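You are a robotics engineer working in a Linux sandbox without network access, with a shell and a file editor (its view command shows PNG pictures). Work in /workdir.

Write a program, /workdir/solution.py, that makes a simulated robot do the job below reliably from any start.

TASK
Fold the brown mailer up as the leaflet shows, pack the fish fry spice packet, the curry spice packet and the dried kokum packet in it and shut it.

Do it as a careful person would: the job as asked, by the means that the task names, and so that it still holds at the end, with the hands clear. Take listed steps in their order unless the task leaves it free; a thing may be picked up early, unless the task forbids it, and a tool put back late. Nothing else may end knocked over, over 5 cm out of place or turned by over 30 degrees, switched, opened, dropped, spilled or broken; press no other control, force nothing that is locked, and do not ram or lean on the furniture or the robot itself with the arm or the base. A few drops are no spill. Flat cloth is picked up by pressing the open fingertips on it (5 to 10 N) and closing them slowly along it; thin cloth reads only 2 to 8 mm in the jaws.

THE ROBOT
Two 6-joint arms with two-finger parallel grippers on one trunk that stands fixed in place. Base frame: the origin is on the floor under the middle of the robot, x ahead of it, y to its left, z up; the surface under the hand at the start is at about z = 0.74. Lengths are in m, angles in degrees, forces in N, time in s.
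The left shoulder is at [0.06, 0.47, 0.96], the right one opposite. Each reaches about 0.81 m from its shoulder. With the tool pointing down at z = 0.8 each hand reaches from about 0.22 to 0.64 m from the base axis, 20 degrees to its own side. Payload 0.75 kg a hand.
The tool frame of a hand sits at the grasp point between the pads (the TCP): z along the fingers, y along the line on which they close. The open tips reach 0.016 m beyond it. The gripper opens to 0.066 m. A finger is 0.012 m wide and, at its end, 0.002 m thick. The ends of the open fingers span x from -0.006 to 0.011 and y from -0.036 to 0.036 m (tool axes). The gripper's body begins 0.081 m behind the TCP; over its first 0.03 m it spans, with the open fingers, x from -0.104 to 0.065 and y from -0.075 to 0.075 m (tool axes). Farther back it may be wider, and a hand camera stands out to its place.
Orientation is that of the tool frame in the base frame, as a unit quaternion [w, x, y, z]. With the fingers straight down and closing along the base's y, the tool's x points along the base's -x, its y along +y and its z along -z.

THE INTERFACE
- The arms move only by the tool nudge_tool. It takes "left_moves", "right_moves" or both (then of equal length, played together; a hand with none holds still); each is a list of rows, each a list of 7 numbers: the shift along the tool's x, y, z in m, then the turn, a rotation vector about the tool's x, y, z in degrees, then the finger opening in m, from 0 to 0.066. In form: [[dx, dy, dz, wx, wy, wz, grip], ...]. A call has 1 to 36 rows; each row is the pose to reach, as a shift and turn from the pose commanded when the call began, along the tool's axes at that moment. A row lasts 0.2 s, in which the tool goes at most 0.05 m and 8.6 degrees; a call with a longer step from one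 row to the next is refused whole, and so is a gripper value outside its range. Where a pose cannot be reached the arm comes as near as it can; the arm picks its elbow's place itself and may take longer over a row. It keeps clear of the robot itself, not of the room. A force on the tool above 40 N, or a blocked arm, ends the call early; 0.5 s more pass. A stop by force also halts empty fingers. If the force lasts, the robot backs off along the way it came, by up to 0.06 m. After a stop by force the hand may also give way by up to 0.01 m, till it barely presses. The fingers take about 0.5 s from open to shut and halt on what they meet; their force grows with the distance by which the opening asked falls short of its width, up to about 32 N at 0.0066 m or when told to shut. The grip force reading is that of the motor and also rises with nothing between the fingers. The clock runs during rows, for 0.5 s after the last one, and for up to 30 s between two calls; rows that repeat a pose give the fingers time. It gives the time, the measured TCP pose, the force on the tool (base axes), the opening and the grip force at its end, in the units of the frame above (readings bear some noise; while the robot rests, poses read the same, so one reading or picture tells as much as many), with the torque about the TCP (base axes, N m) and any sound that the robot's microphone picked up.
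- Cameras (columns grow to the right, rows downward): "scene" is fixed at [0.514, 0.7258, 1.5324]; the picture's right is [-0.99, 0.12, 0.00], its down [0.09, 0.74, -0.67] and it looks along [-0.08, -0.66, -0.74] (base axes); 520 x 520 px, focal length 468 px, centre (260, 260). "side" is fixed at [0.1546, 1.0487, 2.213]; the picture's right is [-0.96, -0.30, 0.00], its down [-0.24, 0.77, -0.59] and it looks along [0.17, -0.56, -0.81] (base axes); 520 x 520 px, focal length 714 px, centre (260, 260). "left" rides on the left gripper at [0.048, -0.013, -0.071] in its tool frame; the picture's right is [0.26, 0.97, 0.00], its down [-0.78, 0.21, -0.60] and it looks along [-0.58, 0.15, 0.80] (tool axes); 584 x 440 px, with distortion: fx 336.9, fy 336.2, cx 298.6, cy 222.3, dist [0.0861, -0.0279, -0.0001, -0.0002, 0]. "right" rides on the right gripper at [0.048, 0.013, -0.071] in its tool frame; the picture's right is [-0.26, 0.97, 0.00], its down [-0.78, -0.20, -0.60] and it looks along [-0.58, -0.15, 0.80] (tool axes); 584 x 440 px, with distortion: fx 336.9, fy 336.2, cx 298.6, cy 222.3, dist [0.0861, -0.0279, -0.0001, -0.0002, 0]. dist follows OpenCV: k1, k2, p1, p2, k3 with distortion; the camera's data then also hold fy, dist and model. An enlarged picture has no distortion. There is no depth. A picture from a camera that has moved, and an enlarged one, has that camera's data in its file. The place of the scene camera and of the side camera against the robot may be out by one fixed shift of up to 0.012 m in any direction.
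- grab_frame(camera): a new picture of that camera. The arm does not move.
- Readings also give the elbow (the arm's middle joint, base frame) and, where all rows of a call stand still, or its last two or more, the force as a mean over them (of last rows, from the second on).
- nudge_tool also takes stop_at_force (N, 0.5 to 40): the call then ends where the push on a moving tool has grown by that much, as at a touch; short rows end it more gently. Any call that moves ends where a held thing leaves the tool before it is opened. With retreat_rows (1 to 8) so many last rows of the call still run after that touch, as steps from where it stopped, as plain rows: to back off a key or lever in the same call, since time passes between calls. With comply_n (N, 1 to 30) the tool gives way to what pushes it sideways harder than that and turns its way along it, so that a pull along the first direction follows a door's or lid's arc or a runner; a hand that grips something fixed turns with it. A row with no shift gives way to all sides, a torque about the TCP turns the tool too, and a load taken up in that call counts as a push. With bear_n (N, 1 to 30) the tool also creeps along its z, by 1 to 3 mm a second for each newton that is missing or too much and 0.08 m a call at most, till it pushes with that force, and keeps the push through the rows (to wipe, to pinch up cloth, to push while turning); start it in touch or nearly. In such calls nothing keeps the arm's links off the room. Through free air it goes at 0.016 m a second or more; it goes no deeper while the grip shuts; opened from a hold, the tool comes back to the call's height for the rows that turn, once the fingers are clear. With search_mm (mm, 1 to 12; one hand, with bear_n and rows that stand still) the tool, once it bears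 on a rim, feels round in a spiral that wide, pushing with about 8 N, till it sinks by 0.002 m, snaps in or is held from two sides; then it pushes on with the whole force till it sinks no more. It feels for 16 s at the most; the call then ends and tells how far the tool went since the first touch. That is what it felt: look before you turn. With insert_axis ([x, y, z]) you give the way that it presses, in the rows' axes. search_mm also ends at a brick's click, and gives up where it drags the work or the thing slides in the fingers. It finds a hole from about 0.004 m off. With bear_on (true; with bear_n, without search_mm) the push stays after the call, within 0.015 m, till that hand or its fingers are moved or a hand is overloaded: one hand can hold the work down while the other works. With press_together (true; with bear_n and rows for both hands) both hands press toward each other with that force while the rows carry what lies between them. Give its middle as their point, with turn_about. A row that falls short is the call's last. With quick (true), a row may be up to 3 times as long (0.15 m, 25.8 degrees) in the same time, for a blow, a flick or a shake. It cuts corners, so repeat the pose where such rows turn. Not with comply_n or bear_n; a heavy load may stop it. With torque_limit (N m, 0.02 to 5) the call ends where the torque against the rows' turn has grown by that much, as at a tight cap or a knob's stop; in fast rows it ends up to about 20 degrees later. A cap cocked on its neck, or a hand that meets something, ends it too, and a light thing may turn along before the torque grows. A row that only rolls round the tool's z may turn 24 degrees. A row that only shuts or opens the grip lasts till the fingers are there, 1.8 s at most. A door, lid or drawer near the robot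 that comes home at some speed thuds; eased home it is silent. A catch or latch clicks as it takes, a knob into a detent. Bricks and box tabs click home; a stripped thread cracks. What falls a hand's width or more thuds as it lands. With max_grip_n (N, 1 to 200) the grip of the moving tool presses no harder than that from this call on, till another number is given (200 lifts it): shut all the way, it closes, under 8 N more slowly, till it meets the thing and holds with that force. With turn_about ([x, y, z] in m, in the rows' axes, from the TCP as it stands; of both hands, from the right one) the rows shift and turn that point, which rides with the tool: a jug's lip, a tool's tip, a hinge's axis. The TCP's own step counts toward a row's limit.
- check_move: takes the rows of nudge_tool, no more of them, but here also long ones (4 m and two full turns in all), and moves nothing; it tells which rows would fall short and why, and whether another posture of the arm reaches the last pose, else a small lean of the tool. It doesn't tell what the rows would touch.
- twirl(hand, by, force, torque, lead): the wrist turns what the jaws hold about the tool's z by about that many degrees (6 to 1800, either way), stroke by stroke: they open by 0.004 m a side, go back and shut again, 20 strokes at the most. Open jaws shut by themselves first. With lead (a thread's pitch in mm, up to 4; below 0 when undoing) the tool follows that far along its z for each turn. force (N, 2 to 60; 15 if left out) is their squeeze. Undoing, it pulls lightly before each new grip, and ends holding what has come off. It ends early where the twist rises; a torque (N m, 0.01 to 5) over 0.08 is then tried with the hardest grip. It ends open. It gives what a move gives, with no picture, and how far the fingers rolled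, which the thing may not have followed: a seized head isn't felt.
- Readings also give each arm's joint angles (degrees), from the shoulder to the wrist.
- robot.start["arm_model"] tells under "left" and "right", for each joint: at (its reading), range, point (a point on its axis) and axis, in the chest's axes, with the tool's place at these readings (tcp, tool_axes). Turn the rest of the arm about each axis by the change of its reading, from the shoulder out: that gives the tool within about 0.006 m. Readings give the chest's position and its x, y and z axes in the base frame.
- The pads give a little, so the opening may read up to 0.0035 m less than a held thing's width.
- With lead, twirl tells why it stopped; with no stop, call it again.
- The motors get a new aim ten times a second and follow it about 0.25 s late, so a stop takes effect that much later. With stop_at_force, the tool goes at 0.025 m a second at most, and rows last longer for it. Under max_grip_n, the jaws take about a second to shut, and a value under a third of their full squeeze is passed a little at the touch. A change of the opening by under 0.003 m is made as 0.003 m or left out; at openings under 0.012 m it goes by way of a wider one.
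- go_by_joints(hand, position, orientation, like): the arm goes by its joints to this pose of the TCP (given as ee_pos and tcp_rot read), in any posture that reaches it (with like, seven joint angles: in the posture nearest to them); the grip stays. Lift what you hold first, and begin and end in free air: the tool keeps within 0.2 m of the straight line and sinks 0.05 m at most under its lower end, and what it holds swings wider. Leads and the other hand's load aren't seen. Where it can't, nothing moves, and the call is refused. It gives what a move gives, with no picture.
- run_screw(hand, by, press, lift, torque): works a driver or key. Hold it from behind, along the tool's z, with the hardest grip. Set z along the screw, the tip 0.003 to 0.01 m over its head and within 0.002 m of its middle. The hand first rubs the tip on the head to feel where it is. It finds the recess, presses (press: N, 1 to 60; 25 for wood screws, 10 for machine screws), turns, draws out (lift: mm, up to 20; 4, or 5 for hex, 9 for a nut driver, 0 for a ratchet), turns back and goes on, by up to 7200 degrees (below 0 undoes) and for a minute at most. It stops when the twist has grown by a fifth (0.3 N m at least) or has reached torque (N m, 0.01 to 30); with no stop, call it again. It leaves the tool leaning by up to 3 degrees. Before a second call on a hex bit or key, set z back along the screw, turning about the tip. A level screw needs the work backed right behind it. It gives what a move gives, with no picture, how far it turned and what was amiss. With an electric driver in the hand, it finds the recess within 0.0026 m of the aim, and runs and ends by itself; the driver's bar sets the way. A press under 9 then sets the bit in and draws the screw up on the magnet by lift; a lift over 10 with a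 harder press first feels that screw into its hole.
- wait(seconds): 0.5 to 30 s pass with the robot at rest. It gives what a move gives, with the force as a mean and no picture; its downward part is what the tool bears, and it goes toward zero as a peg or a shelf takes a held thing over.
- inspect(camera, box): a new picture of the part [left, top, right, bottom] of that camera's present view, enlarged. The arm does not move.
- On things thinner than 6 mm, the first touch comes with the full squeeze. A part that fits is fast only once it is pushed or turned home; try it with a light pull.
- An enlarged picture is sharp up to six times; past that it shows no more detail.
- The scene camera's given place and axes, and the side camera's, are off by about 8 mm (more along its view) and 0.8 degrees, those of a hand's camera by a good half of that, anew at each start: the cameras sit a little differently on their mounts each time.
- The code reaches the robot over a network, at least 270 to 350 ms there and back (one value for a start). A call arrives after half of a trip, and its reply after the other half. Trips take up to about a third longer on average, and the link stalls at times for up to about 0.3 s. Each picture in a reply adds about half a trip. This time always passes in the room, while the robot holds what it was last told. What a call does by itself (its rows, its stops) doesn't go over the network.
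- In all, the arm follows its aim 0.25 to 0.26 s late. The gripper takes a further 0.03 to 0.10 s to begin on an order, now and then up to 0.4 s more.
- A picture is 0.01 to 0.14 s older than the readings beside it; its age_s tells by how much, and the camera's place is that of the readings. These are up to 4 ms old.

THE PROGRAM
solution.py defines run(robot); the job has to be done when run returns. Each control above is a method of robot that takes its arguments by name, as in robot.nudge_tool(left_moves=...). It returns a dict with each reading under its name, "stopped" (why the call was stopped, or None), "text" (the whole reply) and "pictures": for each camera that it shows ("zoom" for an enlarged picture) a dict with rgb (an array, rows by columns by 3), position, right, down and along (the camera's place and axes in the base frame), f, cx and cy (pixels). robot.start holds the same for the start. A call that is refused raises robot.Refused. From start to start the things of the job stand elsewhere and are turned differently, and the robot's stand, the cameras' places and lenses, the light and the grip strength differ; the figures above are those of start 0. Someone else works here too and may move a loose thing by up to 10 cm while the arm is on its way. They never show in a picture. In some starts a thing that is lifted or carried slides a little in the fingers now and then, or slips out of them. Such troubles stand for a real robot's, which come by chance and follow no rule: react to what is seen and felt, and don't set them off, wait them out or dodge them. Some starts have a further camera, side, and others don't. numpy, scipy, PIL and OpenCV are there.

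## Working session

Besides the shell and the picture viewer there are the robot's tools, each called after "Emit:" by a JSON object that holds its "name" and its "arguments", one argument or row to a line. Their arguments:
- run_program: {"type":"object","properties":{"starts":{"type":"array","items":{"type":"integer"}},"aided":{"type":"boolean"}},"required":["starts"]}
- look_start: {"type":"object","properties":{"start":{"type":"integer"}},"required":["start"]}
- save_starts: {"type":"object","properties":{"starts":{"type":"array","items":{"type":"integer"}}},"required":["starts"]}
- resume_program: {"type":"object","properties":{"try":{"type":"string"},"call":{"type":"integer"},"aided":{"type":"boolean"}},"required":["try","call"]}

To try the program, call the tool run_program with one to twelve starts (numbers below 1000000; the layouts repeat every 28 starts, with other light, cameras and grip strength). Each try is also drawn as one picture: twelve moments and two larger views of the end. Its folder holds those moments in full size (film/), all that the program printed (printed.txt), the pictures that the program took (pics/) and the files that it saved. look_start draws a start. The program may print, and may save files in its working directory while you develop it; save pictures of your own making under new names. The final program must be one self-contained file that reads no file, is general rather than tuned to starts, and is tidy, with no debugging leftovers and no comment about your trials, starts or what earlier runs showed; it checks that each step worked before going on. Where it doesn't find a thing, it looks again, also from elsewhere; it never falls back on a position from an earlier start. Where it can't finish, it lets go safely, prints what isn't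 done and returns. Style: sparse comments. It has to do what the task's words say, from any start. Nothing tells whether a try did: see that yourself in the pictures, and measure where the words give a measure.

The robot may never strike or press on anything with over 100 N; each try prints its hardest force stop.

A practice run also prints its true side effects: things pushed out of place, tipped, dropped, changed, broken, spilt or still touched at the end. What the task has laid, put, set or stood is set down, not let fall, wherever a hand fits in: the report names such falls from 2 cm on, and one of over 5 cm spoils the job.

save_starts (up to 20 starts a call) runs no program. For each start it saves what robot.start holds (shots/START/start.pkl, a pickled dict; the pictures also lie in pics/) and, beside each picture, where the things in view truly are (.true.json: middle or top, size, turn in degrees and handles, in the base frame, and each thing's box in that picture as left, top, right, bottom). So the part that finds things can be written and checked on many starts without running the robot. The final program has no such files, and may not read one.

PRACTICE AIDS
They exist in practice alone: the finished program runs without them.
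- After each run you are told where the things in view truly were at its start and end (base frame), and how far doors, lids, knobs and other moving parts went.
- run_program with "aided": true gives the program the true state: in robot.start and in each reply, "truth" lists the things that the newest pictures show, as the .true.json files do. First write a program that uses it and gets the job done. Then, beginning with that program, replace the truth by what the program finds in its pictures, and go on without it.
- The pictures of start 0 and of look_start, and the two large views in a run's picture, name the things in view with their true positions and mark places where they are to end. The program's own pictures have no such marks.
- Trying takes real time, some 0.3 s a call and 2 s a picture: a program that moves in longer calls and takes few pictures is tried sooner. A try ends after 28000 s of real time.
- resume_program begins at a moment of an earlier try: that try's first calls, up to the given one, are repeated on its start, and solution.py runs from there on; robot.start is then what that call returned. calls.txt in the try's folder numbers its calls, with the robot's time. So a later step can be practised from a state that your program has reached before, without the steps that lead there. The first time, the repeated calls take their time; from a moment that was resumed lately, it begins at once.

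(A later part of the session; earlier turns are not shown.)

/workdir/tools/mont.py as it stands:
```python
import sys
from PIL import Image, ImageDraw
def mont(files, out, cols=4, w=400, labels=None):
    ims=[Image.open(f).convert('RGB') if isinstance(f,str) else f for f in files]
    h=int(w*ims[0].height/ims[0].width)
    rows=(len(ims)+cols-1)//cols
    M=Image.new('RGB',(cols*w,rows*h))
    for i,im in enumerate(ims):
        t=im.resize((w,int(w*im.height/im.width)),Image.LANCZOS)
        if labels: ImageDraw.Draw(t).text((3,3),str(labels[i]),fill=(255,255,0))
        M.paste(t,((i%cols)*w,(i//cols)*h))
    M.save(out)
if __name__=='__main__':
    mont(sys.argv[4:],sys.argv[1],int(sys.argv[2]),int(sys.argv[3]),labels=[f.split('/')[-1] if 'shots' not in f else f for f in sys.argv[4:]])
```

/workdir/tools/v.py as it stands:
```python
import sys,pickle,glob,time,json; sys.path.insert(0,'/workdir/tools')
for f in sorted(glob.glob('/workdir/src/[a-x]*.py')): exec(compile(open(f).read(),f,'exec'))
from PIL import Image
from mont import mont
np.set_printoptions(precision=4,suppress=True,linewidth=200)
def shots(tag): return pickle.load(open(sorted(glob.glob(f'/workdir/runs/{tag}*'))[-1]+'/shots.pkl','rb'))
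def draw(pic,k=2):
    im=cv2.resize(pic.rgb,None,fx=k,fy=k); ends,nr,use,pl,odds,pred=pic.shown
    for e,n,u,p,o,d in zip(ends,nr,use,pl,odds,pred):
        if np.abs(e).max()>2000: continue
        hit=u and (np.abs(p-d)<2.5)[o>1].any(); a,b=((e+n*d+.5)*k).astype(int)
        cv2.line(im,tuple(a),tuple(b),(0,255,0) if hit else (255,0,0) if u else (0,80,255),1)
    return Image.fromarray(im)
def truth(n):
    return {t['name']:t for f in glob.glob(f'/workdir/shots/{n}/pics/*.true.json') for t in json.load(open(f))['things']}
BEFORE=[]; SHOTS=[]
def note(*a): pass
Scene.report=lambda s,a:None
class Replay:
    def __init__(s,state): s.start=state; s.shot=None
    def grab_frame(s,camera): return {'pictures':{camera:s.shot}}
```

```bash
cd /workdir && cat src/c_sight.py src/z_dev.py mk.sh nt lg
```

```text
# ---------------------------------------------------------------- fitting shapes to pictures

class Picture:
    """A camera picture as brightness and warmth of colour, with the dark robot masked out."""

    def __init__(self, shot):
        self.rgb = shot['rgb']
        self.place = np.array(shot['position'], float)
        self.axes = np.column_stack([shot['right'], shot['down'], shot['along']])
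        self.focal = np.array([shot['f'], shot.get('fy', shot['f'])])
        self.centre = np.array([shot['cx'], shot['cy']]) - 0.5
        self.bend = shot.get('dist', (0, 0))[:2]
        self.logs = np.log(cv2.GaussianBlur(self.rgb.astype(np.float32), (0, 0), 0.7) + 4)
        self.light = self.logs.mean(2)
        self.warm = self.logs[..., 0] - self.logs[..., 2]
        tint = np.maximum(0, cv2.GaussianBlur(self.warm, (0, 0), 2) - np.percentile(self.warm, 20) - 0.05)
        dark = (self.light + 3 * tint < np.percentile(self.light, 75) - 0.9).astype(np.uint8)
        dark = cv2.morphologyEx(dark, cv2.MORPH_OPEN, np.ones((7, 7)))
        self.free = 1 - cv2.dilate(dark, np.ones((9, 9))).astype(np.float32)

    def pixels(self, points):
        """Where points given in the camera's axes appear."""
        flat = points[..., :2] / np.maximum(points[..., 2:], 1e-3)
        square = np.minimum((flat ** 2).sum(-1, keepdims=True), 1.5)
        return flat * (1 + self.bend[0] * square + self.bend[1] * square ** 2) * self.focal + self.centre

    def hide(self, points):
        """Mask out a solid whose corners are given in the camera's axes."""
        hull = cv2.convexHull(self.pixels(points).round().astype(np.int32))
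        cv2.fillConvexPoly(self.free, hull, 0)
        cv2.polylines(self.free, [hull], True, 0, 7)

    def sample(self, layer, pixels):
        flat = pixels.reshape(len(pixels), -1, 2).astype(np.float32)
        values = cv2.remap(layer, flat[..., 0], flat[..., 1], cv2.INTER_LINEAR)
        return values.reshape(pixels.shape[:-1] + layer.shape[2:])

    def across(self, ends, normals, offsets, *layers):
        """Mean profiles of the layers across line pieces."""
        line = ends[:, :1] + (ends[:, 1:] - ends[:, :1]) * np.linspace(0, 1, 9)[:, None]
        grid = line[:, :, None] + (offsets[..., None] * normals[:, None])[:, None]
        return [self.sample(layer, grid).mean(1) for layer in layers]


def drop(profiles, width):
    """Height of a downward step at each place of the profiles."""
    return -2.5 * width * gaussian_filter1d(profiles, width, axis=1, order=1)


def dip(profiles, width):
    return 2.8 * width ** 2 * gaussian_filter1d(profiles, width, axis=1, order=2)


def peaks(scores, offsets, count=5):
    """Offsets and heights of each profile's highest peaks."""
    before, here, after = scores[:, :-2], scores[:, 1:-1], scores[:, 2:]
    heights = np.where((here > before) & (here >= after) & (before > 0) & (after > 0), here, 0)
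    places = offsets[:, 1:-1] + (offsets[:, 1:2] - offsets[:, :1]) * (before - after) / np.minimum(
        2 * (before - 2 * here + after), -1e-6)
    best = np.argsort(-heights, 1)[:, :count]
    return np.take_along_axis(places, best, 1), np.take_along_axis(heights, best, 1)


def associate(slopes, places, odds, noise, mean, cov, beam=60):
    """Kalman filter over the pieces that follows the likeliest choices among their peaks."""
    means, covs, scores = mean[None], cov[None], np.zeros(1)
    for i in np.argsort(-odds.max(1) ** 2 / (odds.sum(1) + 1)):
        gains = covs @ slopes[i]
        spread = (gains @ slopes[i] + noise[i] ** 2)[:, None]
        errors = places[i] - (means @ slopes[i])[:, None]
        options = np.log(odds[i] + 1e-9) - errors ** 2 / (2 * spread) - np.log(2 * np.pi * spread) / 2
        options = np.column_stack([options, np.full(len(means), MISSED)])
        settled = spread < 4 * noise[i] ** 2
        options[settled & (options < options.max(1, keepdims=True))] = -np.inf
        options += scores[:, None]
        best = np.argsort(-options.ravel())[:beam]
        parent, choice = np.divmod(best[options.ravel()[best] > options.max() - 25], options.shape[1])
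        step = gains[parent] / spread[parent] * (choice < odds.shape[1])[:, None]
        means = means[parent] + step * errors[parent, choice % odds.shape[1]][:, None]
        covs = covs[parent] - step[:, :, None] * gains[parent][:, None]
        scores = options[parent, choice]
    return means[0], covs[0], scores[0]


MISSED = -0.7


def fit(picture, shape, mean, cov, limit=60, rounds=3):
    """Improve an estimate so that the shape's lines lie on those of the picture.

    shape(x) picks line pieces and returns a function that gives their ends in the camera's axes,
    a point on the inner side of each, and a function that rates profiles across them.
    """
    x, result = mean, (mean, cov, 0.0)
    for turn in range(rounds):
        ends_at, inner, rate = shape(x)
        points = ends_at(x)
        ends = picture.pixels(points)
        middle, run = ends.mean(1), ends[:, 1] - ends[:, 0]
        length = np.linalg.norm(run, axis=1)
        normals = run[:, ::-1] * [1, -1] / (length[:, None] + 1e-9)
        normals *= np.where(((picture.pixels(inner) - middle) * normals).sum(1) > 0, -1, 1)[:, None]
        slopes = np.column_stack([((picture.pixels(ends_at(x + 1e-5 * e)).mean(1) - middle) * normals).sum(1) / 1e-5
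                                  for e in np.eye(len(x))])
        doubt = np.sqrt(((slopes @ cov) * slopes).sum(1))
        reach = np.clip(3 * doubt, 5, limit) if turn < rounds - 1 else np.full(len(doubt), 5)
        spacing = np.clip(0.0008 * picture.focal[0] / np.maximum(points[:, :, 2].mean(1), 0.02), 1, 2.5)
        offsets = spacing[:, None] * np.arange(-reach.max() - 6, reach.max() + 7)
        scores, worth, noise = rate(ends, normals, offsets)
        scores = scores * (np.abs(offsets) < (reach + 3 * spacing)[:, None])
        places, heights = peaks(scores, offsets)
        odds = worth[:, None] * np.minimum(heights, 1.3) ** 2 * np.minimum(length / 15, 1)[:, None]
        use = (points[:, :, 2].min(1) > 0.03) & (length > 4) & (odds.max(1) > 0.5)
        if not use.any():
            break
        step, after, score = associate(slopes[use], places[use], odds[use], (noise * spacing)[use], mean - x, cov)
        picture.shown = ends, normals, use, places, odds, slopes @ step  #dev
        x = x + step
        result = x, after, score
    return result


def cut_lines():
    """Short pieces of the blank's edges and creases: panel, both ends, outward direction, is a crease."""
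    pieces = []
    for index, (name, (_, _, _, outline)) in enumerate(PANELS.items()):
        corners = np.array(outline)
        hinges = [(np.array(point), np.array(axis)) for other, (parent, point, axis, _) in PANELS.items()
                  if parent and name in (other, parent)]
        for a, b in zip(corners, np.roll(corners, -1, 0)):
            length = np.linalg.norm(b - a)
            way = (b - a) / length
            out = way[::-1] * [1, -1]
            out *= np.sign(out @ (a - corners.mean(0)))
            crease = [i for i, (point, axis) in enumerate(hinges) if abs(axis @ out) < 1e-6 and abs((a - point) @ out) < 1e-3]
            if length < 0.018 or crease and (name == 'base' or crease[0] > 0):
                continue
            cuts = np.linspace(0.003, length - 0.003, max(1, round(length / 0.024)) + 1)
            pieces += [(index, [a + way * s, a + way * t], out, bool(crease)) for s, t in zip(cuts, cuts[1:])]
    base = list(PANELS).index('base')
    pieces += [(base, [(-0.009, y), (0.009, y)], (0, np.sign(y)), True) for y in (SLOT, -SLOT)]
    panel, ends, out, crease = map(np.array, zip(*pieces))
    return panel, np.pad(ends, ((0, 0), (0, 0), (0, 1))), np.pad(out, ((0, 0), (0, 1))), crease


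SLOT = 0.0972
LINES = cut_lines()


def depths(rays, axes, shifts):
    """How far along the rays, in their own lengths, each panel is met."""
    result = np.full((len(PANELS), len(rays)), np.inf)
    for i, (_, _, _, outline) in enumerate(PANELS.values()):
        t = (shifts[i] @ axes[i][:, 2]) / (rays @ axes[i][:, 2] + 1e-12)
        local = ((rays * t[:, None] - shifts[i]) @ axes[i])[:, None, :2] - outline
        sides = np.roll(outline, -1, 0) - np.array(outline)
        turns = np.sign(sides[:, 0] * local[..., 1] - sides[:, 1] * local[..., 0])
        inside = (np.abs(turns.sum(1)) == len(outline)) & (t > 0)
        result[i, inside] = t[inside]
    return result


def mailer_shape(picture, placed, angles):
    """The mailer's visible lines; placed(x) gives each panel's axes and shift in the camera's axes."""
    def shape(x):
        panel, ends, out, crease = LINES
        bend = np.clip(np.r_[0, angles(x)][panel], -100, 100) * crease
        axes, shifts = placed(x)
        middle = np.einsum('nij,nj->ni', axes[panel], ends.mean(1)) + shifts[panel]
        outward = np.einsum('nij,nj->ni', axes[panel], out)
        facing = -np.sign((axes[panel][:, :, 2] * middle).sum(1))
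        distance = np.linalg.norm(middle, axis=1)
        seen = depths(middle, axes, shifts).min(0) > 1 - 0.005 / distance
        backed = np.isfinite(depths(middle + outward * 0.004, axes, shifts).min(0))
        slant = -(outward * middle).sum(1) / distance * ~crease
        mitre = UP - out * np.tan(np.radians(bend / 2))[:, None]
        pick = np.r_[np.flatnonzero(seen), np.flatnonzero(seen & (slant > 0.25))]
        cut = np.arange(len(pick)) >= seen.sum()
        side = np.where((slant[pick] > 0) & ~cut, -1, 1) * facing[pick]
        ends = ends[pick] + (side[:, None] * HALF * mitre[pick])[:, None]
        panel, crease, backed, bent = panel[pick], crease[pick], backed[pick], np.abs(bend[pick]) > 20

        def ends_at(y):
            axes, shifts = placed(y)
            return np.einsum('nij,nkj->nki', axes[panel], ends) + shifts[panel][:, None]

        def rate(pixels, normals, offsets):
            light, warm, free = picture.across(pixels, normals, offsets, picture.light, picture.warm, picture.free)
            outline = (1.5 * drop(warm, 1.6) - 0.5 * drop(warm, 4.5)) / 0.18
            line = dip(light, 1.8) / np.where(crease, 0.06, 0.15)[:, None]
            step = drop(light, 1.2) / 0.2
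            scores = np.select([kind[:, None] for kind in (cut, crease & bent, crease, backed)],
                               [0.6 * step, 0.5 * line + 1.5 * np.abs(step), line, np.maximum(line, np.abs(step))], outline)
            scores = scores * (minimum_filter1d(free, 5, axis=1) > 0.8)
            return scores, np.where(crease | backed | cut, 15, 40), np.where(backed & ~crease, 1.3, 0.9)

        return ends_at, (middle - outward * 0.004)[pick], rate
    return shape


def finger_edge(side, front, outer, back):
    """Point on one of an open finger's four long edges, so far back from its tip, in the tool's axes."""
    return [0.0075 + 0.215 * back if front else -0.002 - 0.346 * back,
            side * (0.0357 + 0.4 * back if outer else 0.033 + 0.092 * back), 0.016 - back]


def finger_shape(picture, seen):
    """The outline of the open fingers; seen(x, points) takes points from the tool's axes to the camera's."""
    ends = []
    for side in (1, -1):
        ends += [[finger_edge(side, edge, edge, back + step) for step in (0.001, 0.008)]
                 for edge in (True, False) for back in (0, 0.008, 0.016, 0.024)]
        ends += [[(x + step, side * 0.033, 0.016) for step in (0, 0.0038)] for x in (-0.001, 0.0028)]
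    ends = np.array(ends)
    back = 0.02 - ends[:, :, 2].mean(1)
    inner = np.column_stack([np.full(len(ends), 0.003), np.sign(ends[:, 0, 1]) * (0.034 + 0.2 * back), 0.016 - back])

    def rate(pixels, normals, offsets):
        light, = picture.across(pixels, normals, offsets, picture.light)
        within = ((pixels > 3) & (pixels < np.array(picture.light.shape[::-1]) - 4)).all((1, 2))
        return -drop(light, 1.0) / 0.7 * within[:, None], np.full(len(light), 60), np.full(len(light), 0.8)

    return lambda x: (lambda y: seen(y, ends), seen(x, inner), rate)


def find_blank(picture, place, axes):
    """The place and turn at which the flat blank's outline best matches a picture."""
    cell, first = 0.004, np.array([-0.2, -0.5])
    grid = np.stack(np.meshgrid(*(a + cell * np.arange(330) for a in first), [TABLE], indexing='ij'), -1)[:, :, 0]
    local = (grid - place) @ axes
    pixels = picture.pixels(local)
    warm = cv2.GaussianBlur(picture.sample(picture.warm, pixels), (0, 0), 1.5)
    free = cv2.erode(picture.sample(picture.free, pixels), np.ones((5, 5))) * (local[..., 2] > 0.1)
    slope = np.stack(np.gradient(warm), -1)
    slope *= (free / np.maximum(np.linalg.norm(slope, axis=-1), 0.025))[..., None]
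    slope = cv2.GaussianBlur(slope, (0, 0), 1)
    _, ends, out, crease = LINES
    flat = [np.array(a) for a in zip(*frames({}).values())]
    bare = ~crease & np.isinf(depths(ends.mean(1) + out * 0.004 - UP, flat[0], flat[1] - UP).min(0))
    best = (-np.inf, None)
    for yaw in range(-75, 76, 3):
        scores = np.zeros((170, 170))
        for point, normal in zip(ends.mean(1)[bare] @ rot_z(yaw).T, out[bare] @ rot_z(yaw).T):
            i, j = 80 + np.round(point[:2] / cell).astype(int)
            scores -= slope[i:i + 170, j:j + 170] @ normal[:2]
        if scores.max() > best[0]:
            best = (scores.max(), [*(first + cell * (80 + np.array(np.unravel_index(scores.argmax(), scores.shape)))), yaw])
    return best[1]


class Scene:
    """One joint estimate of the arms' and cameras' errors, the mailer's place and its creases' angles."""

    CREASES = list(PANELS)[1:]
    ARM = [0.4, 0.4, 0.5, 2.5, 2.5, 2.5] + [0.0025] * 3 + [0.005] * 3 + [0.005] * 3
    JITTER = [0.0008] * 3 + [0.003] * 3
    POSE = slice(30, 33)

    def __init__(self, rig):
        self.rig = rig
        self.cov = np.diag(self.ARM * 2 + [1, 1, 90] + [0.2] * len(self.CREASES)) ** 2
        self.x = np.zeros(len(self.cov))
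        self.mounted = set()

    @property
    def pose(self):
        return self.x[self.POSE].copy()

    @property
    def angles(self):
        return dict(zip(self.CREASES, self.x[33:]))

    def assume(self, index, value, doubt):
        self.x[index] = value
        self.cov[index] = self.cov[:, index] = 0
        self.cov[index, index] = doubt ** 2

    def expect(self, doubt, **angles):
        for name, angle in angles.items():
            self.assume(33 + self.CREASES.index(name), angle, doubt)

    def expect_pose(self, pose=None, shift=0.006, turn=2.5):
        for i, (value, doubt) in enumerate(zip(self.pose if pose is None else pose, (shift, shift, turn))):
            self.assume(30 + i, value, doubt)

    def camera(self, arm, picture):
        """Functions of the estimate: the camera's place and axes in the tool's frame and in the room."""
        p, axes = arm.reading()
        place, turned = axes.T @ (picture.place - p), axes.T @ picture.axes
        first = 0 if arm.side > 0 else 15

        def on_tool(x):
            return place + x[first + 9:first + 12], rot(x[first + 12:first + 15]) @ turned

        def in_room(x):
            (p, axes), (c, view) = arm.read(x[first:first + 9]), on_tool(x)
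            jitter = np.r_[x[len(self.x):], np.zeros(6)]
            return p + axes @ c + jitter[:3], rot(jitter[3:6]) @ axes @ view

        return on_tool, in_room

    def snap(self, arm):
        """Take a picture with the fingers open; the first ones also show how the camera sits on the hand."""
        picture = Picture(self.rig.robot.grab_frame(camera=arm.name)['pictures'][arm.name])
        on_tool, in_room = self.camera(arm, picture)

        def seen(x, points):
            place, axes = on_tool(x)
            return (points - place) @ axes

        if arm not in self.mounted:
            x, cov, score = fit(picture, finger_shape(picture, seen), self.x, self.cov)
            note(f'fingers {score:.0f}')  #dev
            if score > 25:
                self.x, self.cov = x, cov
                self.mounted.add(arm)
        for side in (1, -1):
            picture.hide(seen(self.x, np.array([finger_edge(side, front, outer, back) for front in (True, False)
                                                for outer in (True, False) for back in (0, 0.055)])))
        return picture, in_room

    def loosen(self):
        """Allow for the mailer having shifted and its raised panels having settled."""
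        raised = [on(self.angles, name, *np.mean(PANELS[name][3], 0))[2] > 0.004 for name in self.CREASES]
        self.cov += np.diag(np.r_[np.zeros(30), 0.003, 0.003, 1, 3 * np.array(raised)]) ** 2

    def look(self, arm, search=False, needed=15, **guesses):
        """Fit the mailer to a new picture from this hand, and tell whether it was made out.

        Guesses give for some creases a row of angles to start from; the best fit counts.
        """
        picture, in_room = self.snap(arm)
        if search:
            self.expect_pose(find_blank(picture, *in_room(self.x)), 0.03, 4)

        def placed(x):
            place, axes = in_room(x)
            turn, origin = rot_z(x[32]), np.array([x[30], x[31], TABLE])
            turns, shifts = map(np.array, zip(*frames(dict(zip(self.CREASES, x[33:]))).values()))
            return axes.T @ turn @ turns, (shifts @ turn.T + origin - place) @ axes

        n, fits = len(self.x), []
        BEFORE.append(dict(x=self.x.copy(), cov=self.cov.copy(), shot=len(SHOTS) - 1, guesses=guesses))  #dev
        for angles in zip(*guesses.values()) if guesses else [()]:
            self.expect(9, **dict(zip(guesses, angles)))
            fits.append(fit(picture, mailer_shape(picture, placed, lambda x: x[33:n]), np.r_[self.x, np.zeros(6)],
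                            block_diag(self.cov, np.diag(self.JITTER) ** 2), 25 if search else 60))
            fits[-1] += (getattr(picture, 'shown', None),)  #dev
        self.scores = [round(f[2]) for f in fits]  #dev
        x, cov, score = max(fits, key=lambda result: result[2])[:3]
        self.picture, self.score, picture.shown = picture, score, max(fits, key=lambda result: result[2])[3]  #dev
        if score >= needed:
            self.x, self.cov = x[:n], cov[:n, :n]
            self.rig.left.error, self.rig.right.error = x[:9], x[15:24]
        self.report(arm)  #dev
        return score >= needed
import pickle, sys, traceback, base64
np.set_printoptions(precision=4,suppress=True,linewidth=200)
LOG=open('log.txt','w'); NOTE=open('notes.txt','w'); SHOTS=[]; CALLS=[]; T={}; SEEN=[]; BEFORE=[]; CHECK={}
SHORT={'front wall':'front','back wall':'back','lid':'lid','tuck flap':'tuck'}
for _s in('left','right'): SHORT.update({f'{_s} {a}':_s[0]+b for a,b in(('front ear','fe'),('back ear','be'),('outer wall','out'),('wall top','top'),('inner wall','in'),('lid wing','wing'))})
KNOWN={'stopped','text','clock','chest position','chest axes','pictures','truth','stops so far'}
def say(*a): print(*a,file=LOG,flush=True)
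def note(*a): say('##',*a); print(*a,file=NOTE,flush=True)
def absorb(r):
    if r.get('truth'): SEEN[:]=[]
    for t in r.get('truth') or []:
        n=t['name'].replace('brown mailer ',''); n=SHORT.get(n,n); T[n]=t; SEEN.append(n)
def tangles(): return ' '.join('%s=%.0f'%(n,T[n]['now']) for n in sorted(SEEN) if abs(T[n].get('now',0))>1.5)
def tframe():
    m=T['brown mailer']; return np.array([*m['centre'][:2],TABLE]),(m['yaw']+90+90)%180-90
def tbox(): return '%.0f %.0f %.0f %.0f/%.0f'%(*(np.array(T['brown mailer']['centre'])-[0,0,.7415])*1e3,tframe()[1],T['brown mailer'].get('tilt',0)) if 'brown mailer' in SEEN else ''
class Spy:
    def __init__(s,robot): s.r=robot; s.start=robot.start; s.Refused=robot.Refused; s.last=robot.start; absorb(robot.start)
    def __getattr__(s,name):
        def call(**k):
            r=getattr(s.r,name)(**k); absorb(r); d={a:b for a,b in r.items() if a not in('pictures','text')}; d['call']=(name,k); CALLS.append(d)
            if 'left_ee_pos' in r: s.last=d
            for p in r.get('pictures',{}).values(): SHOTS.append(dict(cam=k.get('camera'),box=k.get('box'),pic=p,r={a:b for a,b in s.last.items() if a!='pictures'},n=len(CALLS),T={n:T[n] for n in SEEN}))
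            return r
        return call
def _log(s,arms):
    r=s.state
    for a in arms: say(len(CALLS),'%.0fs'%r['clock'],a.name[0],(a.read()[0]*1e3).round().astype(int),((a.read()[0]-a.aim[0])*1e3).round().astype(int),'F',a.force().round().astype(int),'w%.1f'%(a.width()*1e3),r['stopped'] or '',*[f'{k}: {v}' for k,v in r.items() if k not in KNOWN and not k.startswith(('left','right'))],'|',tbox(),tangles())
    for k,v in r.items():
        if 'out of reach' in k: note(len(CALLS),'REACH',k[:5],v[:150])
Rig.log=_log
def _mark(s,tag,cam=None):
    if cam: s.rig.robot.grab_frame(camera=cam)
    note(len(CALLS),tag,'|',tbox(),tangles())
Job.mark=_mark
def _report(s,arm):
    d=(s.pose-[*tframe()[0][:2],tframe()[1]])*[1e3,1e3,1] if 'brown mailer' in SEEN else s.pose*[1e3,1e3,1]; sd=np.sqrt(np.diag(s.cov))[33:]
    A=[f"{n}={a:.0f}"+(f"({T[n]['now']:.0f})" if n in SEEN else '')+('?'*int(e>3)) for (n,a),e in zip(s.angles.items(),sd) if abs(a)>2.5 or n in SEEN and abs(T[n]['now'])>2.5]
    note(len(CALLS),'look',arm.name[0],'/'.join(map(str,s.scores)),'%.0f %.0f %.1f'%tuple(d),*A)
Scene.report=_report
def zoom(job,cam='side',size=.22):
    P=job.pics; cam=cam if cam in P else 'scene'; c=P[cam]; d=job.place([0,0,.06])-c['position']; z=d@c['along']; u=c['f']*(d@c['right'])/z+c['cx']; v=c['f']*(d@c['down'])/z+c['cy']; w=min(250,c['f']*size/z)
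    u=np.clip(u,w,520-w); v=np.clip(v,w,520-w); job.rig.robot.inspect(camera=cam,box=[int(u-w),int(v-w),int(u+w),int(v+w)])
def _plain(o): return {k:v for k,v in vars(o).items() if k not in('rig','scene','left','right','picture','mounted','robot')}
def checkpoint(j,name):
    st={k:v for k,v in j.rig.state.items() if k not in('pictures','text','truth','arm_model')}
    CHECK[name]=pickle.dumps(dict(n=len(CALLS),job=_plain(j),scene=_plain(j.scene),left=_plain(j.left),right=_plain(j.right),state=st,mounted=[a.name for a in j.scene.mounted]))
    pickle.dump(CHECK,open('check.pkl','wb')); note(len(CALLS),'%.0fs'%st['clock'],'>>',name)
def run(robot):
    try:
        spy=Spy(robot); stages=[f for f in Job.STAGES]; names=[f.__name__ for f in stages]; first=0
        if RESUME:
            c=pickle.loads(base64.b64decode(RESUME[1])); spy.start=spy.last=c['state']; j=Job(spy); first=names.index(RESUME[0]); CALLS.extend([None]*c['n'])
            for o,k in((j,'job'),(j.scene,'scene'),(j.left,'left'),(j.right,'right')): vars(o).update(c[k])
            j.scene.mounted={getattr(j,h) for h in c['mounted']}
        else: j=Job(spy); j.pics={k:{a:b for a,b in p.items() if a!='rgb'} for k,p in robot.start['pictures'].items()}
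        for f in stages[first:]:
            checkpoint(j,f.__name__)
            if f.__name__==STOP: break
            f(j)
        else: checkpoint(j,'end')
    except Exception as e:
        note('FAILED',repr(e)[:200],[(f.name,f.lineno) for f in traceback.extract_tb(e.__traceback__)][1:]); print('FAILED',repr(e)[:100])
    finally: pickle.dump(SHOTS,open('shots.pkl','wb')); pickle.dump(CALLS,open('log.pkl','wb')); pickle.dump(BEFORE,open('before.pkl','wb'))
#!/usr/bin/env python3
# ./mk.sh [stop=STAGE] [from=RUNPREFIX:CHECKPOINT[:STAGE]]
import sys,glob,pickle,base64,ast
o=dict(a.split('=') for a in sys.argv[1:]); s=''.join(open(f).read() for f in sorted(glob.glob('/workdir/src/*.py'))); R=None
if 'from' in o:
    r,c,*st=o['from'].split(':'); d=sorted(glob.glob(f'/workdir/runs/{r}*'))[-1]; b=pickle.load(open(d+'/check.pkl','rb'))[c]; R=((st or [c])[0],base64.b64encode(b).decode()); print('resume',d.split('/')[-1],'call',pickle.loads(b)['n'])
s+=f'STOP={o.get("stop")!r}\nRESUME={R!r}\n'; ast.parse(s); open('/workdir/solution.py','w').write(s)
#!/bin/bash
for d in $(ls -d /workdir/runs/${1}* | tail -${2:-1}); do echo "== $(basename $d)"; sed 's/  */ /g; s/\[ /[/g; s/ \]/]/g; s/\b0\./\./g' $d/notes.txt | cut -c1-260; done
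#!/bin/bash
d=$(ls -d /workdir/runs/* | tail -1); [ -n "$2" ] && d=$(ls -d /workdir/runs/$2* | tail -1)
tail -n +${1:-1} $d/log.txt | sed 's/  */ /g; s/\[ /[/g; s/ \]/]/g; s/\b0\./\./g' | cut -c1-300
```

```bash
cd /workdir && ./mk.sh from=026_start23:raise_front:lift_front && cat tools/dry.py tools/c.py tools/sv.py
```

```text
resume 026_start23 call 75
import sys,pickle,json,glob,os,numpy as np
sys.path.insert(0,'/workdir/tools')
from b import *
class Fake:
    class Refused(Exception): pass
    def __init__(s,n):
        s.start=pickle.load(open(f'/workdir/shots/{n}/start.pkl','rb'))
        s.T={t['name']:t for f in glob.glob(f'/workdir/shots/{n}/pics/*.true.json') for t in json.load(open(f))['things']}
        s.c={h:(np.array(s.start[h+'_ee_pos']),quatR(s.start[h+'_tcp_rot'])) for h in SIDE}; s.w={h:.066 for h in SIDE}; s.n=0; s.t=0; s.job=None
    def rep(s):
        r=dict(s.start); s.n+=1; r['stopped']=None; r['clock']=s.t
        for h in SIDE:
            a=getattr(s.job,h); p,R,w=a.aim; x,y,z,k=Rot.from_matrix(R).as_quat()
            r[h+'_ee_pos']=list(p); r[h+'_tcp_rot']=[k,x,y,z]; r[h+'_width']=max(w,.002); r[h+'_joint angles']=list(np.insert(a.q,2,0))
        return r
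    def nudge_tool(s,left_moves=None,right_moves=None,**k):
        m=left_moves or right_moves; s.t+=len(m)*.2+.85; assert len(m)<=36
        return s.rep()
    def go_by_joints(s,hand,**k):
        s.t+=2; a=getattr(s.job,hand); a.aim=(*a.links(a.q)[:2],a.aim[2]); return s.rep()
    def wait(s,seconds): s.t+=seconds; return s.rep()
    def grab_frame(s,camera): s.t+=.5; return {'pictures':{camera:s.start['pictures'][camera]}}
    def inspect(s,camera,box): return s.grab_frame(camera)
def dry(n,hook=None):
    os.makedirs('/tmp/dry',exist_ok=True); os.chdir('/tmp/dry'); f=Fake(n); G={}
    exec(compile(open('/workdir/solution.py').read(),'solution.py','exec'),G); G['RESUME']=None
    init=G['Job'].__init__
    def i2(s,r): init(s,r); f.job=s
    G['Job'].__init__=i2
    def look(s,arm,search=False,**k):
        f.t+=.8
        if search and not hasattr(f,'found'): f.found=1; m=f.T['brown mailer']; s.expect_pose((*m['centre'][:2],(m['yaw']+180)%180-90))
        s.cov*=1e-4
        for a,v in k.items():
            if a in s.CREASES: s.expect(1,**{a:v[-1]})
        return True
    G['Scene'].look=look; G['print']=lambda *a,**k:print(*a,**k) if 'file' in k else None
    import model; from scipy.spatial import cKDTree
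    W={}; play=G['Rig'].play
    def body(a,pose,h=.012):
        p,R,w=pose; C=model.cloud(w,a.name,h)[0]; X=p+C@R.T; q=ik(a.name,p,R)
        if q is None: return X,X
        e,wr=fk(a.name,q)[2:]; return X,np.linspace(e,wr,12)
    def play2(rig,moves,**k):
        st=[l for l in open('notes.txt') if '>>' in l][-1].split()[-1]; ln=[x.lineno for x in __import__('traceback').extract_stack() if x.name==st]
        for a,(s0,rows) in moves.items():
            o=rig.left if a is rig.right else rig.right
            for i in list(range(0,len(rows),2))+[len(rows)-1]:
                X,F=body(a,rows[i]); Y,H=body(o,moves[o][1][min(i,len(moves[o][1])-1)] if o in moves else o.aim)
                d={'platform':np.maximum(X[:,0]-.175,X[:,2]-.83).min()-.005,'hands':min(cKDTree(Y).query(X)[0].min(),cKDTree(H).query(X)[0].min()-.03,cKDTree(Y).query(F)[0].min()-.03)-.012}
                for n,v in d.items():
                    if v<0: key=(st,*ln,a.name[0],n); W[key]=min(W.get(key,0),round(v*1e3))
        play(rig,moves,**k)
    if len(sys.argv)<4: G['Rig'].play=play2
    if hook: hook(G,f)
    G['run'](f); t=open('notes.txt').read()
    L=[l.strip() for l in open('log.txt') if l.startswith('LEAN')]
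    return f,(t[t.find('FAILED'):].strip() if 'FAILED' in t else '')+(f' {len(L)}x '+max(L,key=lambda l:float(l.split()[2])) if L else '')+(f' {W}' if W else '')
if __name__=='__main__':
    K=set()
    for n in (range(28) if sys.argv[1]=='all' else map(int,sys.argv[1:])):
        f,e=dry(n)
        k=e[e.find("[('"):][:60] if 'FAILED' in e else e[4:16]
        if e and k not in K or sys.argv[1]!='all' or n==0: K.add(k); print(n,f.n,'calls %.0f s'%f.t,e)
# clearances of designed poses, in the mailer's frame
exec(open('/workdir/tools/v.py').read())
import model as Mo, b as Bb
from scipy.spatial import cKDTree
def job(pose):
    j=Job(Replay(pickle.load(open('/workdir/shots/0/start.pkl','rb')))); j.scene.x[30:33]=pose; return j
def local(j,pose): R=rot_z(-j.scene.pose[2]); return R@(pose[0]-j.place([0,0,0])),R@pose[1],pose[2]
def cl(j,arm,pose,A,skip=.012,lim=12,other=None):
    p,R,w=local(j,pose); d=Mo.clear(p,R,w,A,arm.name,skip); q=arm.solve(*pose[:2]); X=pose[0]+Mo.cloud(w,arm.name)[0]@pose[1].T
    d['plat']=np.maximum(X[:,0]-.175,X[:,2]-.83).min()
    if other: o=j.left if arm is j.right else j.right; d['hand']=cKDTree(other[0]+Mo.cloud(other[2],o.name)[0]@other[1].T).query(X)[0].min()-.005
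    return ' '.join('%s=%.0f'%(n,v*1e3) for n,v in d.items() if v*1e3<lim)+' | '+('NO IK' if q is None else ' '.join('%.0f'%x for x in q[2:]))
import pickle,sys,glob; sys.path.insert(0,'/workdir/tools')
from mont import mont
from PIL import Image
d=sorted(glob.glob('/workdir/runs/*'))[-1] if sys.argv[1]=='l' else glob.glob('/workdir/runs/%03d_*'%int(sys.argv[1]))[0]
S=pickle.load(open(d+'/shots.pkl','rb'))
cols=int(sys.argv[2]); w=int(sys.argv[3])
if len(sys.argv)>4: S=eval(sys.argv[4])
ims=[]
for s in S:
    im=Image.fromarray(s['pic']['rgb']); k=min(584/im.width,500/im.height); im=im.resize((int(im.width*k),int(im.height*k))); B=Image.new('RGB',(584,500)); B.paste(im); ims.append(B)
mont(ims,'/workdir/view/m1.png',cols,w,[f"{s.get('n','')} {s['cam']}" for s in S])
```

Emit:
{"name": "resume_program", "arguments": {
  "try": "026_start23",
  "call": 75,
  "aided": true
}}

```text
start 23: the program ran to its end; ended at 278 s after 81 calls; force stops 0; side effects: spice mailer front is still touched; spice mailer left side is still touched; spice mailer left inner is still touched; picture: runs/032_start23/film.png
truly, at the start (base frame, m): brown mailer middle [0.397, 0.313, 0.741], turned -111.0 degrees; fish fry spice packet middle [0.327, -0.259, 0.752], turned 6.0 degrees; brown mailer inside top [0.4, 0.312, 0.743], turned -111.0 degrees; curry spice packet middle [0.322, -0.164, 0.752], turned -1.0 degrees; dried kokum packet middle [0.317, -0.069, 0.752], turned 5.0 degrees; narrow parcel tray middle [0.322, -0.164, 0.745], turned 3.0 degrees; brown mailer right front ear middle [0.272, 0.23, 0.741], turned to -0.0 degrees (shut 90.0, open 0.0); brown mailer right outer wall middle [0.347, 0.183, 0.741], turned to -0.0 degrees (shut 90.0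, open 0.0); brown mailer right inner wall middle [0.319, 0.109, 0.741], turned to 0.0 degrees (shut 90.0, open 0.0); brown mailer front wall middle [0.315, 0.345, 0.741], turned to -0.0 degrees (shut 90.0, open 0.0); brown mailer right wall top middle [0.332, 0.145, 0.741], turned to 0.0 degrees (shut 90.0, open 0.0); brown mailer right back ear middle [0.434, 0.168, 0.741], turned to 0.0 degrees (shut 90.0, open 0.0); brown mailer back wall middle [0.479, 0.282, 0.741], turned to -0.0 degrees (shut 90.0, open 0.0); brown mailer left front ear middle [0.359, 0.459, 0.741], turned to -0.0 degrees (shut 90.0, open 0.0); brown mailer right lid wing middle [0.516, 0.141, 0.741], turned to 0.0 degrees (shut 90.0, open 0.0); brown mailer left outer wall middle [0.446, 0.444, 0.741], turned to -0.0 degrees (shut 90.0, open 0.0)
truly, at the end (base frame, m): brown mailer middle [0.398, 0.239, 0.741], turned -100.0 degrees; fish fry spice packet middle [0.324, -0.267, 0.752], turned 5.0 degrees; brown mailer inside top [0.402, 0.238, 0.743], turned -100.0 degrees; curry spice packet middle [0.32, -0.172, 0.752], turned -2.0 degrees; dried kokum packet middle [0.317, -0.077, 0.752], turned 4.0 degrees; brown mailer left inner wall middle [0.414, 0.334, 0.782], turned to 120.1 degrees (shut 90.0, open 0.0); brown mailer left outer wall middle [0.415, 0.34, 0.778], turned to 90.3 degrees (shut 90.0, open 0.0); brown mailer left front ear middle [0.386, 0.342, 0.776], turned to 89.9 degrees (shut 90.0, open 0.0); brown mailer left wall top middle [0.414, 0.337, 0.816], turned to 59.5 degrees (shut 90.0, open 0.0); brown mailer left back ear middle [0.448, 0.332, 0.78], turned to 89.9 degrees (shut 90.0, open 0.0); brown mailer front wall middle [0.347, 0.247, 0.778], turned to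 90.1 degrees (shut 90.0, open 0.0); brown mailer right front ear middle [0.325, 0.127, 0.777], turned to -3.4 degrees (shut 90.0, open 0.0); brown mailer back wall middle [0.454, 0.229, 0.778], turned to 80.9 degrees (shut 90.0, open 0.0); brown mailer right outer wall middle [0.374, 0.101, 0.742], turned to 0.2 degrees (shut 90.0, open 0.0); brown mailer left lid wing middle [0.513, 0.34, 0.849], turned to -2.7 degrees (shut 90.0, open 0.0); brown mailer right back ear middle [0.44, 0.108, 0.775], turned to -17.9 degrees (shut 90.0, open 0.0)
truly, parts that move: brown mailer right front ear turns from 90 (shut) to 0 (open) degrees: -0 at the start, -15.5 to 0.2 on the way, -3.4 at the end; brown mailer right outer wall turns from 90 (shut) to 0 (open) degrees: -0 at the start, -0 to 2.4 on the way, 0.2 at the end; brown mailer right inner wall turns from 90 (shut) to 0 (open) degrees: 0 at the start, -0.9 to 0.1 on the way, -0.3 at the end; brown mailer front wall turns from 90 (shut) to 0 (open) degrees: -0 at the start, -0 to 140 on the way, 90.1 at the end; brown mailer right wall top turns from 90 (shut) to 0 (open) degrees: 0 at the start, 0 to 0.9 on the way, 0.8 at the end; brown mailer right back ear turns from 90 (shut) to 0 (open) degrees: 0 at the start, -18 to 0 on the way, -17.9 at the end; brown mailer back wall turns from 90 (shut) to 0 (open) degrees: -0 at the start, -0 to 86.9 on the way, 80.9 at the end; brown mailer left front ear turns from 90 (shut) to 0 (open) degrees: -0 at the start, -12.5 to 172 on the way, 89.9 at the end
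```

```bash
cd /workdir && ./nt
```

```text
== 032_start23
75 134s >> lift_front
80 look l 112 3 -1 .7 back=82(81) lid=-35(-32) lbe=-20 lwing=11? rbe=-21(-18) rwing=-10(-10)
85 pried -7.8/-.2 -3.5/.3 27.5/43.4 | 390 244 -1 -6/0 back=81 lfe=63 rbe=-18 rwing=-10
88 look l 91/106 4 1 .9 back=82(81) lid=-35(-32) lfe=29(29) lbe=-19 lwing=-9 rbe=-20(-18) rwing=-9(-10)
91 pinched 1.9 | 390 244 -1 -6/0 back=81 lfe=50 rbe=-18 rwing=-10
92 farthest | 396 245 3 -8/2 back=81 front=34 lbe=-18 lfe=46 rbe=-18 rout=2 rwing=-10
97 look l 112/113 2 1 .2 front=15(14) back=81(80) lid=-33(-32) tuck=-3? lfe=30(30) lbe=-19 lwing=-9? rbe=-20(-18) rwing=-9(-10)
97 173s >> raise_front
101 look l 122 2 1 .2 front=15(14) back=81(80) lid=-33(-32) tuck=-5? lfe=30(30) lbe=-19 lwing=-9? rbe=-20(-18) rwing=-10(-10)
105 front held | 398 243 -1 -9/0 back=79 front=140 lbe=-18 lfe=-12 lid=-32 rbe=-18 rfe=-16 rwing=-10
110 look l 118/111/124/128 4 -0 .7 front=80 back=79(79) lid=-32(-32) lfe=-3(-1) lbe=-20 lwing=-9? rfe=-4(-4) rbe=-17(-18) rwing=-9(-10)
111 205s >> hold_front
117 look l 142 3 -0 -.0 front=91(90) back=78(78) lid=-33(-32) lbe=-18 lwing=-8(-3)? rfe=-3(-4) rbe=-19(-18) rwing=-9
117 213s >> left_ears
119 ear round | 394 242 0 -8/0 back=76 front=90 lbe=127 lid=-32 rfe=-4
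120 ear pinched | 395 241 -1 -8/0 back=87 front=90 lbe=172 lwing=-10 rbe=-18 rfe=-4
121 ear free | 395 241 0 -8/0 back=83 front=90 lbe=95 lwing=-3 rbe=-18 rfe=-4
123 look l 99/107/106/105 3 0 .5 front=92(90) back=83(83) lid=-32(-32) tuck=-3? lbe=50? lwing=-7(-3)? rfe=-9(-4) rbe=-17(-18) rwing=-9
125 ear round | 395 241 0 -9/0 back=82 front=90 lbe=95 lfe=129 rbe=-18 rfe=-4
126 ear pinched | 398 239 0 -10/0 back=81 front=90 lbe=95 lfe=172 rbe=-18 rfe=-4
127 ear free | 397 239 0 -10/0 back=81 front=90 lbe=95 lfe=94 rbe=-18 rfe=-3
129 look l 84/91/91/92 3 0 1.0 front=93(90) back=81(81) lid=-32(-32) tuck=-4? lfe=97(94) lbe=49(95)? lwing=-7(-3)? rfe=-8(-3) rbe=-18(-18) rwing=-9
130 239s >> left_side
132 look l 111 4 -2 .9 front=90(90) back=82(81) lid=-33(-32) tuck=-4? lfe=95(94) lbe=48(95)? lwing=-10 rfe=-5(-3) rbe=-18(-18) rwing=-9(-10)
137 pried -7.1/.0 -.4/.2 52.7/67.8 | 398 239 -1 -10/0 back=81 front=90 lbe=95 lfe=94 lin=58 lout=3 ltop=14 lwing=-3 rbe=-18 rfe=-3
140 look l 51/52 3 -2 .7 front=90(90) back=81(81) lid=-32(-32) tuck=-5? lfe=95(94) lbe=41(95) ltop=5? lin=21(26)? lwing=-5 rfe=-5(-3)? rbe=-18(-18)? rwing=-8(-10)
143 roll | 398 239 -1 -10/0 back=81 front=90 lfe=94 lid=-32 lin=26 ltop=2 rbe=-18 rfe=-3
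144 roll | 398 239 0 -10/0 back=81 front=90 lbe=95 lfe=94 lin=34 lout=2 ltop=6 rbe=-18 rfe=-3
145 roll | 398 239 -1 -10/0 back=81 front=90 lbe=95 lfe=94 lin=44 lout=3 ltop=9 rbe=-18 rfe=-3
146 roll | 398 239 0 -10/0 back=81 front=90 lbe=95 lfe=94 lin=49 lout=24 ltop=12 lwing=-3 rbe=-18 rfe=-3
147 roll | 398 239 -1 -10/0 back=81 front=90 lbe=95 lfe=94 lin=50 lout=48 ltop=13 lwing=-3 rbe=-18 rfe=-3
148 roll | 398 239 -1 -10/0 back=81 front=90 lbe=95 lfe=94 lin=53 lout=72 ltop=13 lwing=-3 rbe=-18 rfe=-3
149 roll | 398 239 -1 -10/0 back=81 front=90 lbe=95 lfe=94 lin=62 lout=89 ltop=14 lwing=-3 rbe=-18 rfe=-3
150 roll | 398 239 -1 -10/0 back=81 front=90 lbe=95 lfe=94 lid=-32 lin=85 lout=90 ltop=16 lwing=-3 rfe=-3
151 roll | 398 239 -1 -10/0 back=81 front=90 lbe=95 lfe=94 lin=106 lout=90 ltop=15 lwing=-3 rbe=-18 rfe=-3
152 roll | 398 239 -1 -10/0 back=81 front=90 lbe=89 lfe=94 lin=126 lout=89 ltop=13 lwing=-3 rbe=-18 rfe=-3
153 roll | 398 239 -1 -10/0 back=81 front=90 lbe=90 lfe=93 lin=132 lout=90 ltop=24 lwing=-3 rbe=-18 rfe=-3
155 clicked | 398 239 -1 -10/0 back=81 front=90 lbe=90 lfe=90 lin=120 lout=90 ltop=59 lwing=-3 rbe=-18 rfe=-3
156 278s >> end
```

View /workdir/runs/032_start23/film.png

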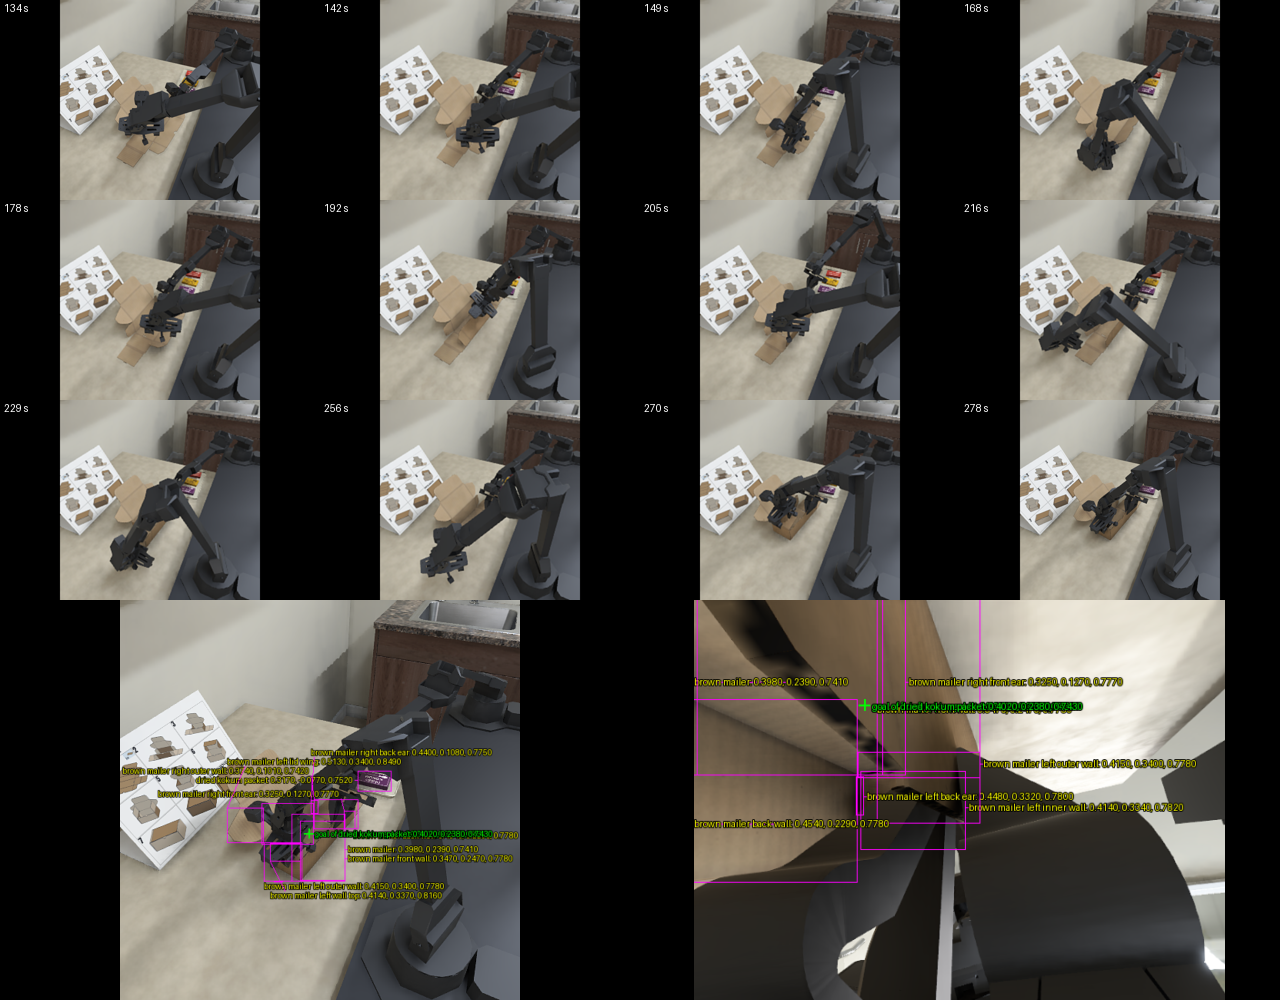

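```bash
cd /workdir && ./lg | tail -22; python3 tools/sv.py l 3 560 'S[-6:]'
```

```text
## 144 roll | 398 239 0 -10/0 back=81 front=90 lbe=95 lfe=94 lin=34 lout=2 ltop=6 rbe=-18 rfe=-3
145 263s l [422 470 793] [0 2 1] F [4 2 -2] w0.0 | 398 239 -1 -10/0 back=81 front=90 lbe=95 lfe=94 lin=44 lout=3 ltop=9 rbe=-18 rfe=-3
## 145 roll | 398 239 -1 -10/0 back=81 front=90 lbe=95 lfe=94 lin=44 lout=3 ltop=9 rbe=-18 rfe=-3
146 265s l [415 429 838] [0 3 -1] F [4 2 -2] w0.0 | 398 239 0 -10/0 back=81 front=90 lbe=95 lfe=94 lin=49 lout=24 ltop=12 lwing=-3 rbe=-18 rfe=-3
## 146 roll | 398 239 0 -10/0 back=81 front=90 lbe=95 lfe=94 lin=49 lout=24 ltop=12 lwing=-3 rbe=-18 rfe=-3
147 267s l [410 396 858] [0 4 -1] F [1 2 1] w20.2 | 398 239 -1 -10/0 back=81 front=90 lbe=95 lfe=94 lin=50 lout=48 ltop=13 lwing=-3 rbe=-18 rfe=-3
## 147 roll | 398 239 -1 -10/0 back=81 front=90 lbe=95 lfe=94 lin=50 lout=48 ltop=13 lwing=-3 rbe=-18 rfe=-3
148 268s l [405 362 861] [0 0 0] F [3 0 1] w50.6 | 398 239 -1 -10/0 back=81 front=90 lbe=95 lfe=94 lin=53 lout=72 ltop=13 lwing=-3 rbe=-18 rfe=-3
## 148 roll | 398 239 -1 -10/0 back=81 front=90 lbe=95 lfe=94 lin=53 lout=72 ltop=13 lwing=-3 rbe=-18 rfe=-3
149 270s l [401 334 849] [0 0 2] F [-4 0 1] w65.9 | 398 239 -1 -10/0 back=81 front=90 lbe=95 lfe=94 lin=62 lout=89 ltop=14 lwing=-3 rbe=-18 rfe=-3
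## 149 roll | 398 239 -1 -10/0 back=81 front=90 lbe=95 lfe=94 lin=62 lout=89 ltop=14 lwing=-3 rbe=-18 rfe=-3
150 271s l [401 324 831] [2 0 2] F [-3 2 2] w65.9 | 398 239 -1 -10/0 back=81 front=90 lbe=95 lfe=94 lid=-32 lin=85 lout=90 ltop=16 lwing=-3 rfe=-3
## 150 roll | 398 239 -1 -10/0 back=81 front=90 lbe=95 lfe=94 lid=-32 lin=85 lout=90 ltop=16 lwing=-3 rfe=-3
151 272s l [400 323 813] [1 -1 1] F [1 -1 3] w56.0 | 398 239 -1 -10/0 back=81 front=90 lbe=95 lfe=94 lin=106 lout=90 ltop=15 lwing=-3 rbe=-18 rfe=-3
## 151 roll | 398 239 -1 -10/0 back=81 front=90 lbe=95 lfe=94 lin=106 lout=90 ltop=15 lwing=-3 rbe=-18 rfe=-3
152 273s l [400 327 798] [1 -1 1] F [0 -1 3] w44.5 | 398 239 -1 -10/0 back=81 front=90 lbe=89 lfe=94 lin=126 lout=89 ltop=13 lwing=-3 rbe=-18 rfe=-3
## 152 roll | 398 239 -1 -10/0 back=81 front=90 lbe=89 lfe=94 lin=126 lout=89 ltop=13 lwing=-3 rbe=-18 rfe=-3
153 275s l [401 331 789] [1 -3 2] F [1 -1 3] w27.8 | 398 239 -1 -10/0 back=81 front=90 lbe=90 lfe=93 lin=132 lout=90 ltop=24 lwing=-3 rbe=-18 rfe=-3
## 153 roll | 398 239 -1 -10/0 back=81 front=90 lbe=90 lfe=93 lin=132 lout=90 ltop=24 lwing=-3 rbe=-18 rfe=-3
155 278s l [403 339 785] [2 2 5] F [-3 2 17] w8.0 | 398 239 -1 -10/0 back=81 front=90 lbe=90 lfe=90 lin=120 lout=90 ltop=59 lwing=-3 rbe=-18 rfe=-3
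## 155 clicked | 398 239 -1 -10/0 back=81 front=90 lbe=90 lfe=90 lin=120 lout=90 ltop=59 lwing=-3 rbe=-18 rfe=-3
## 156 278s >> end
```

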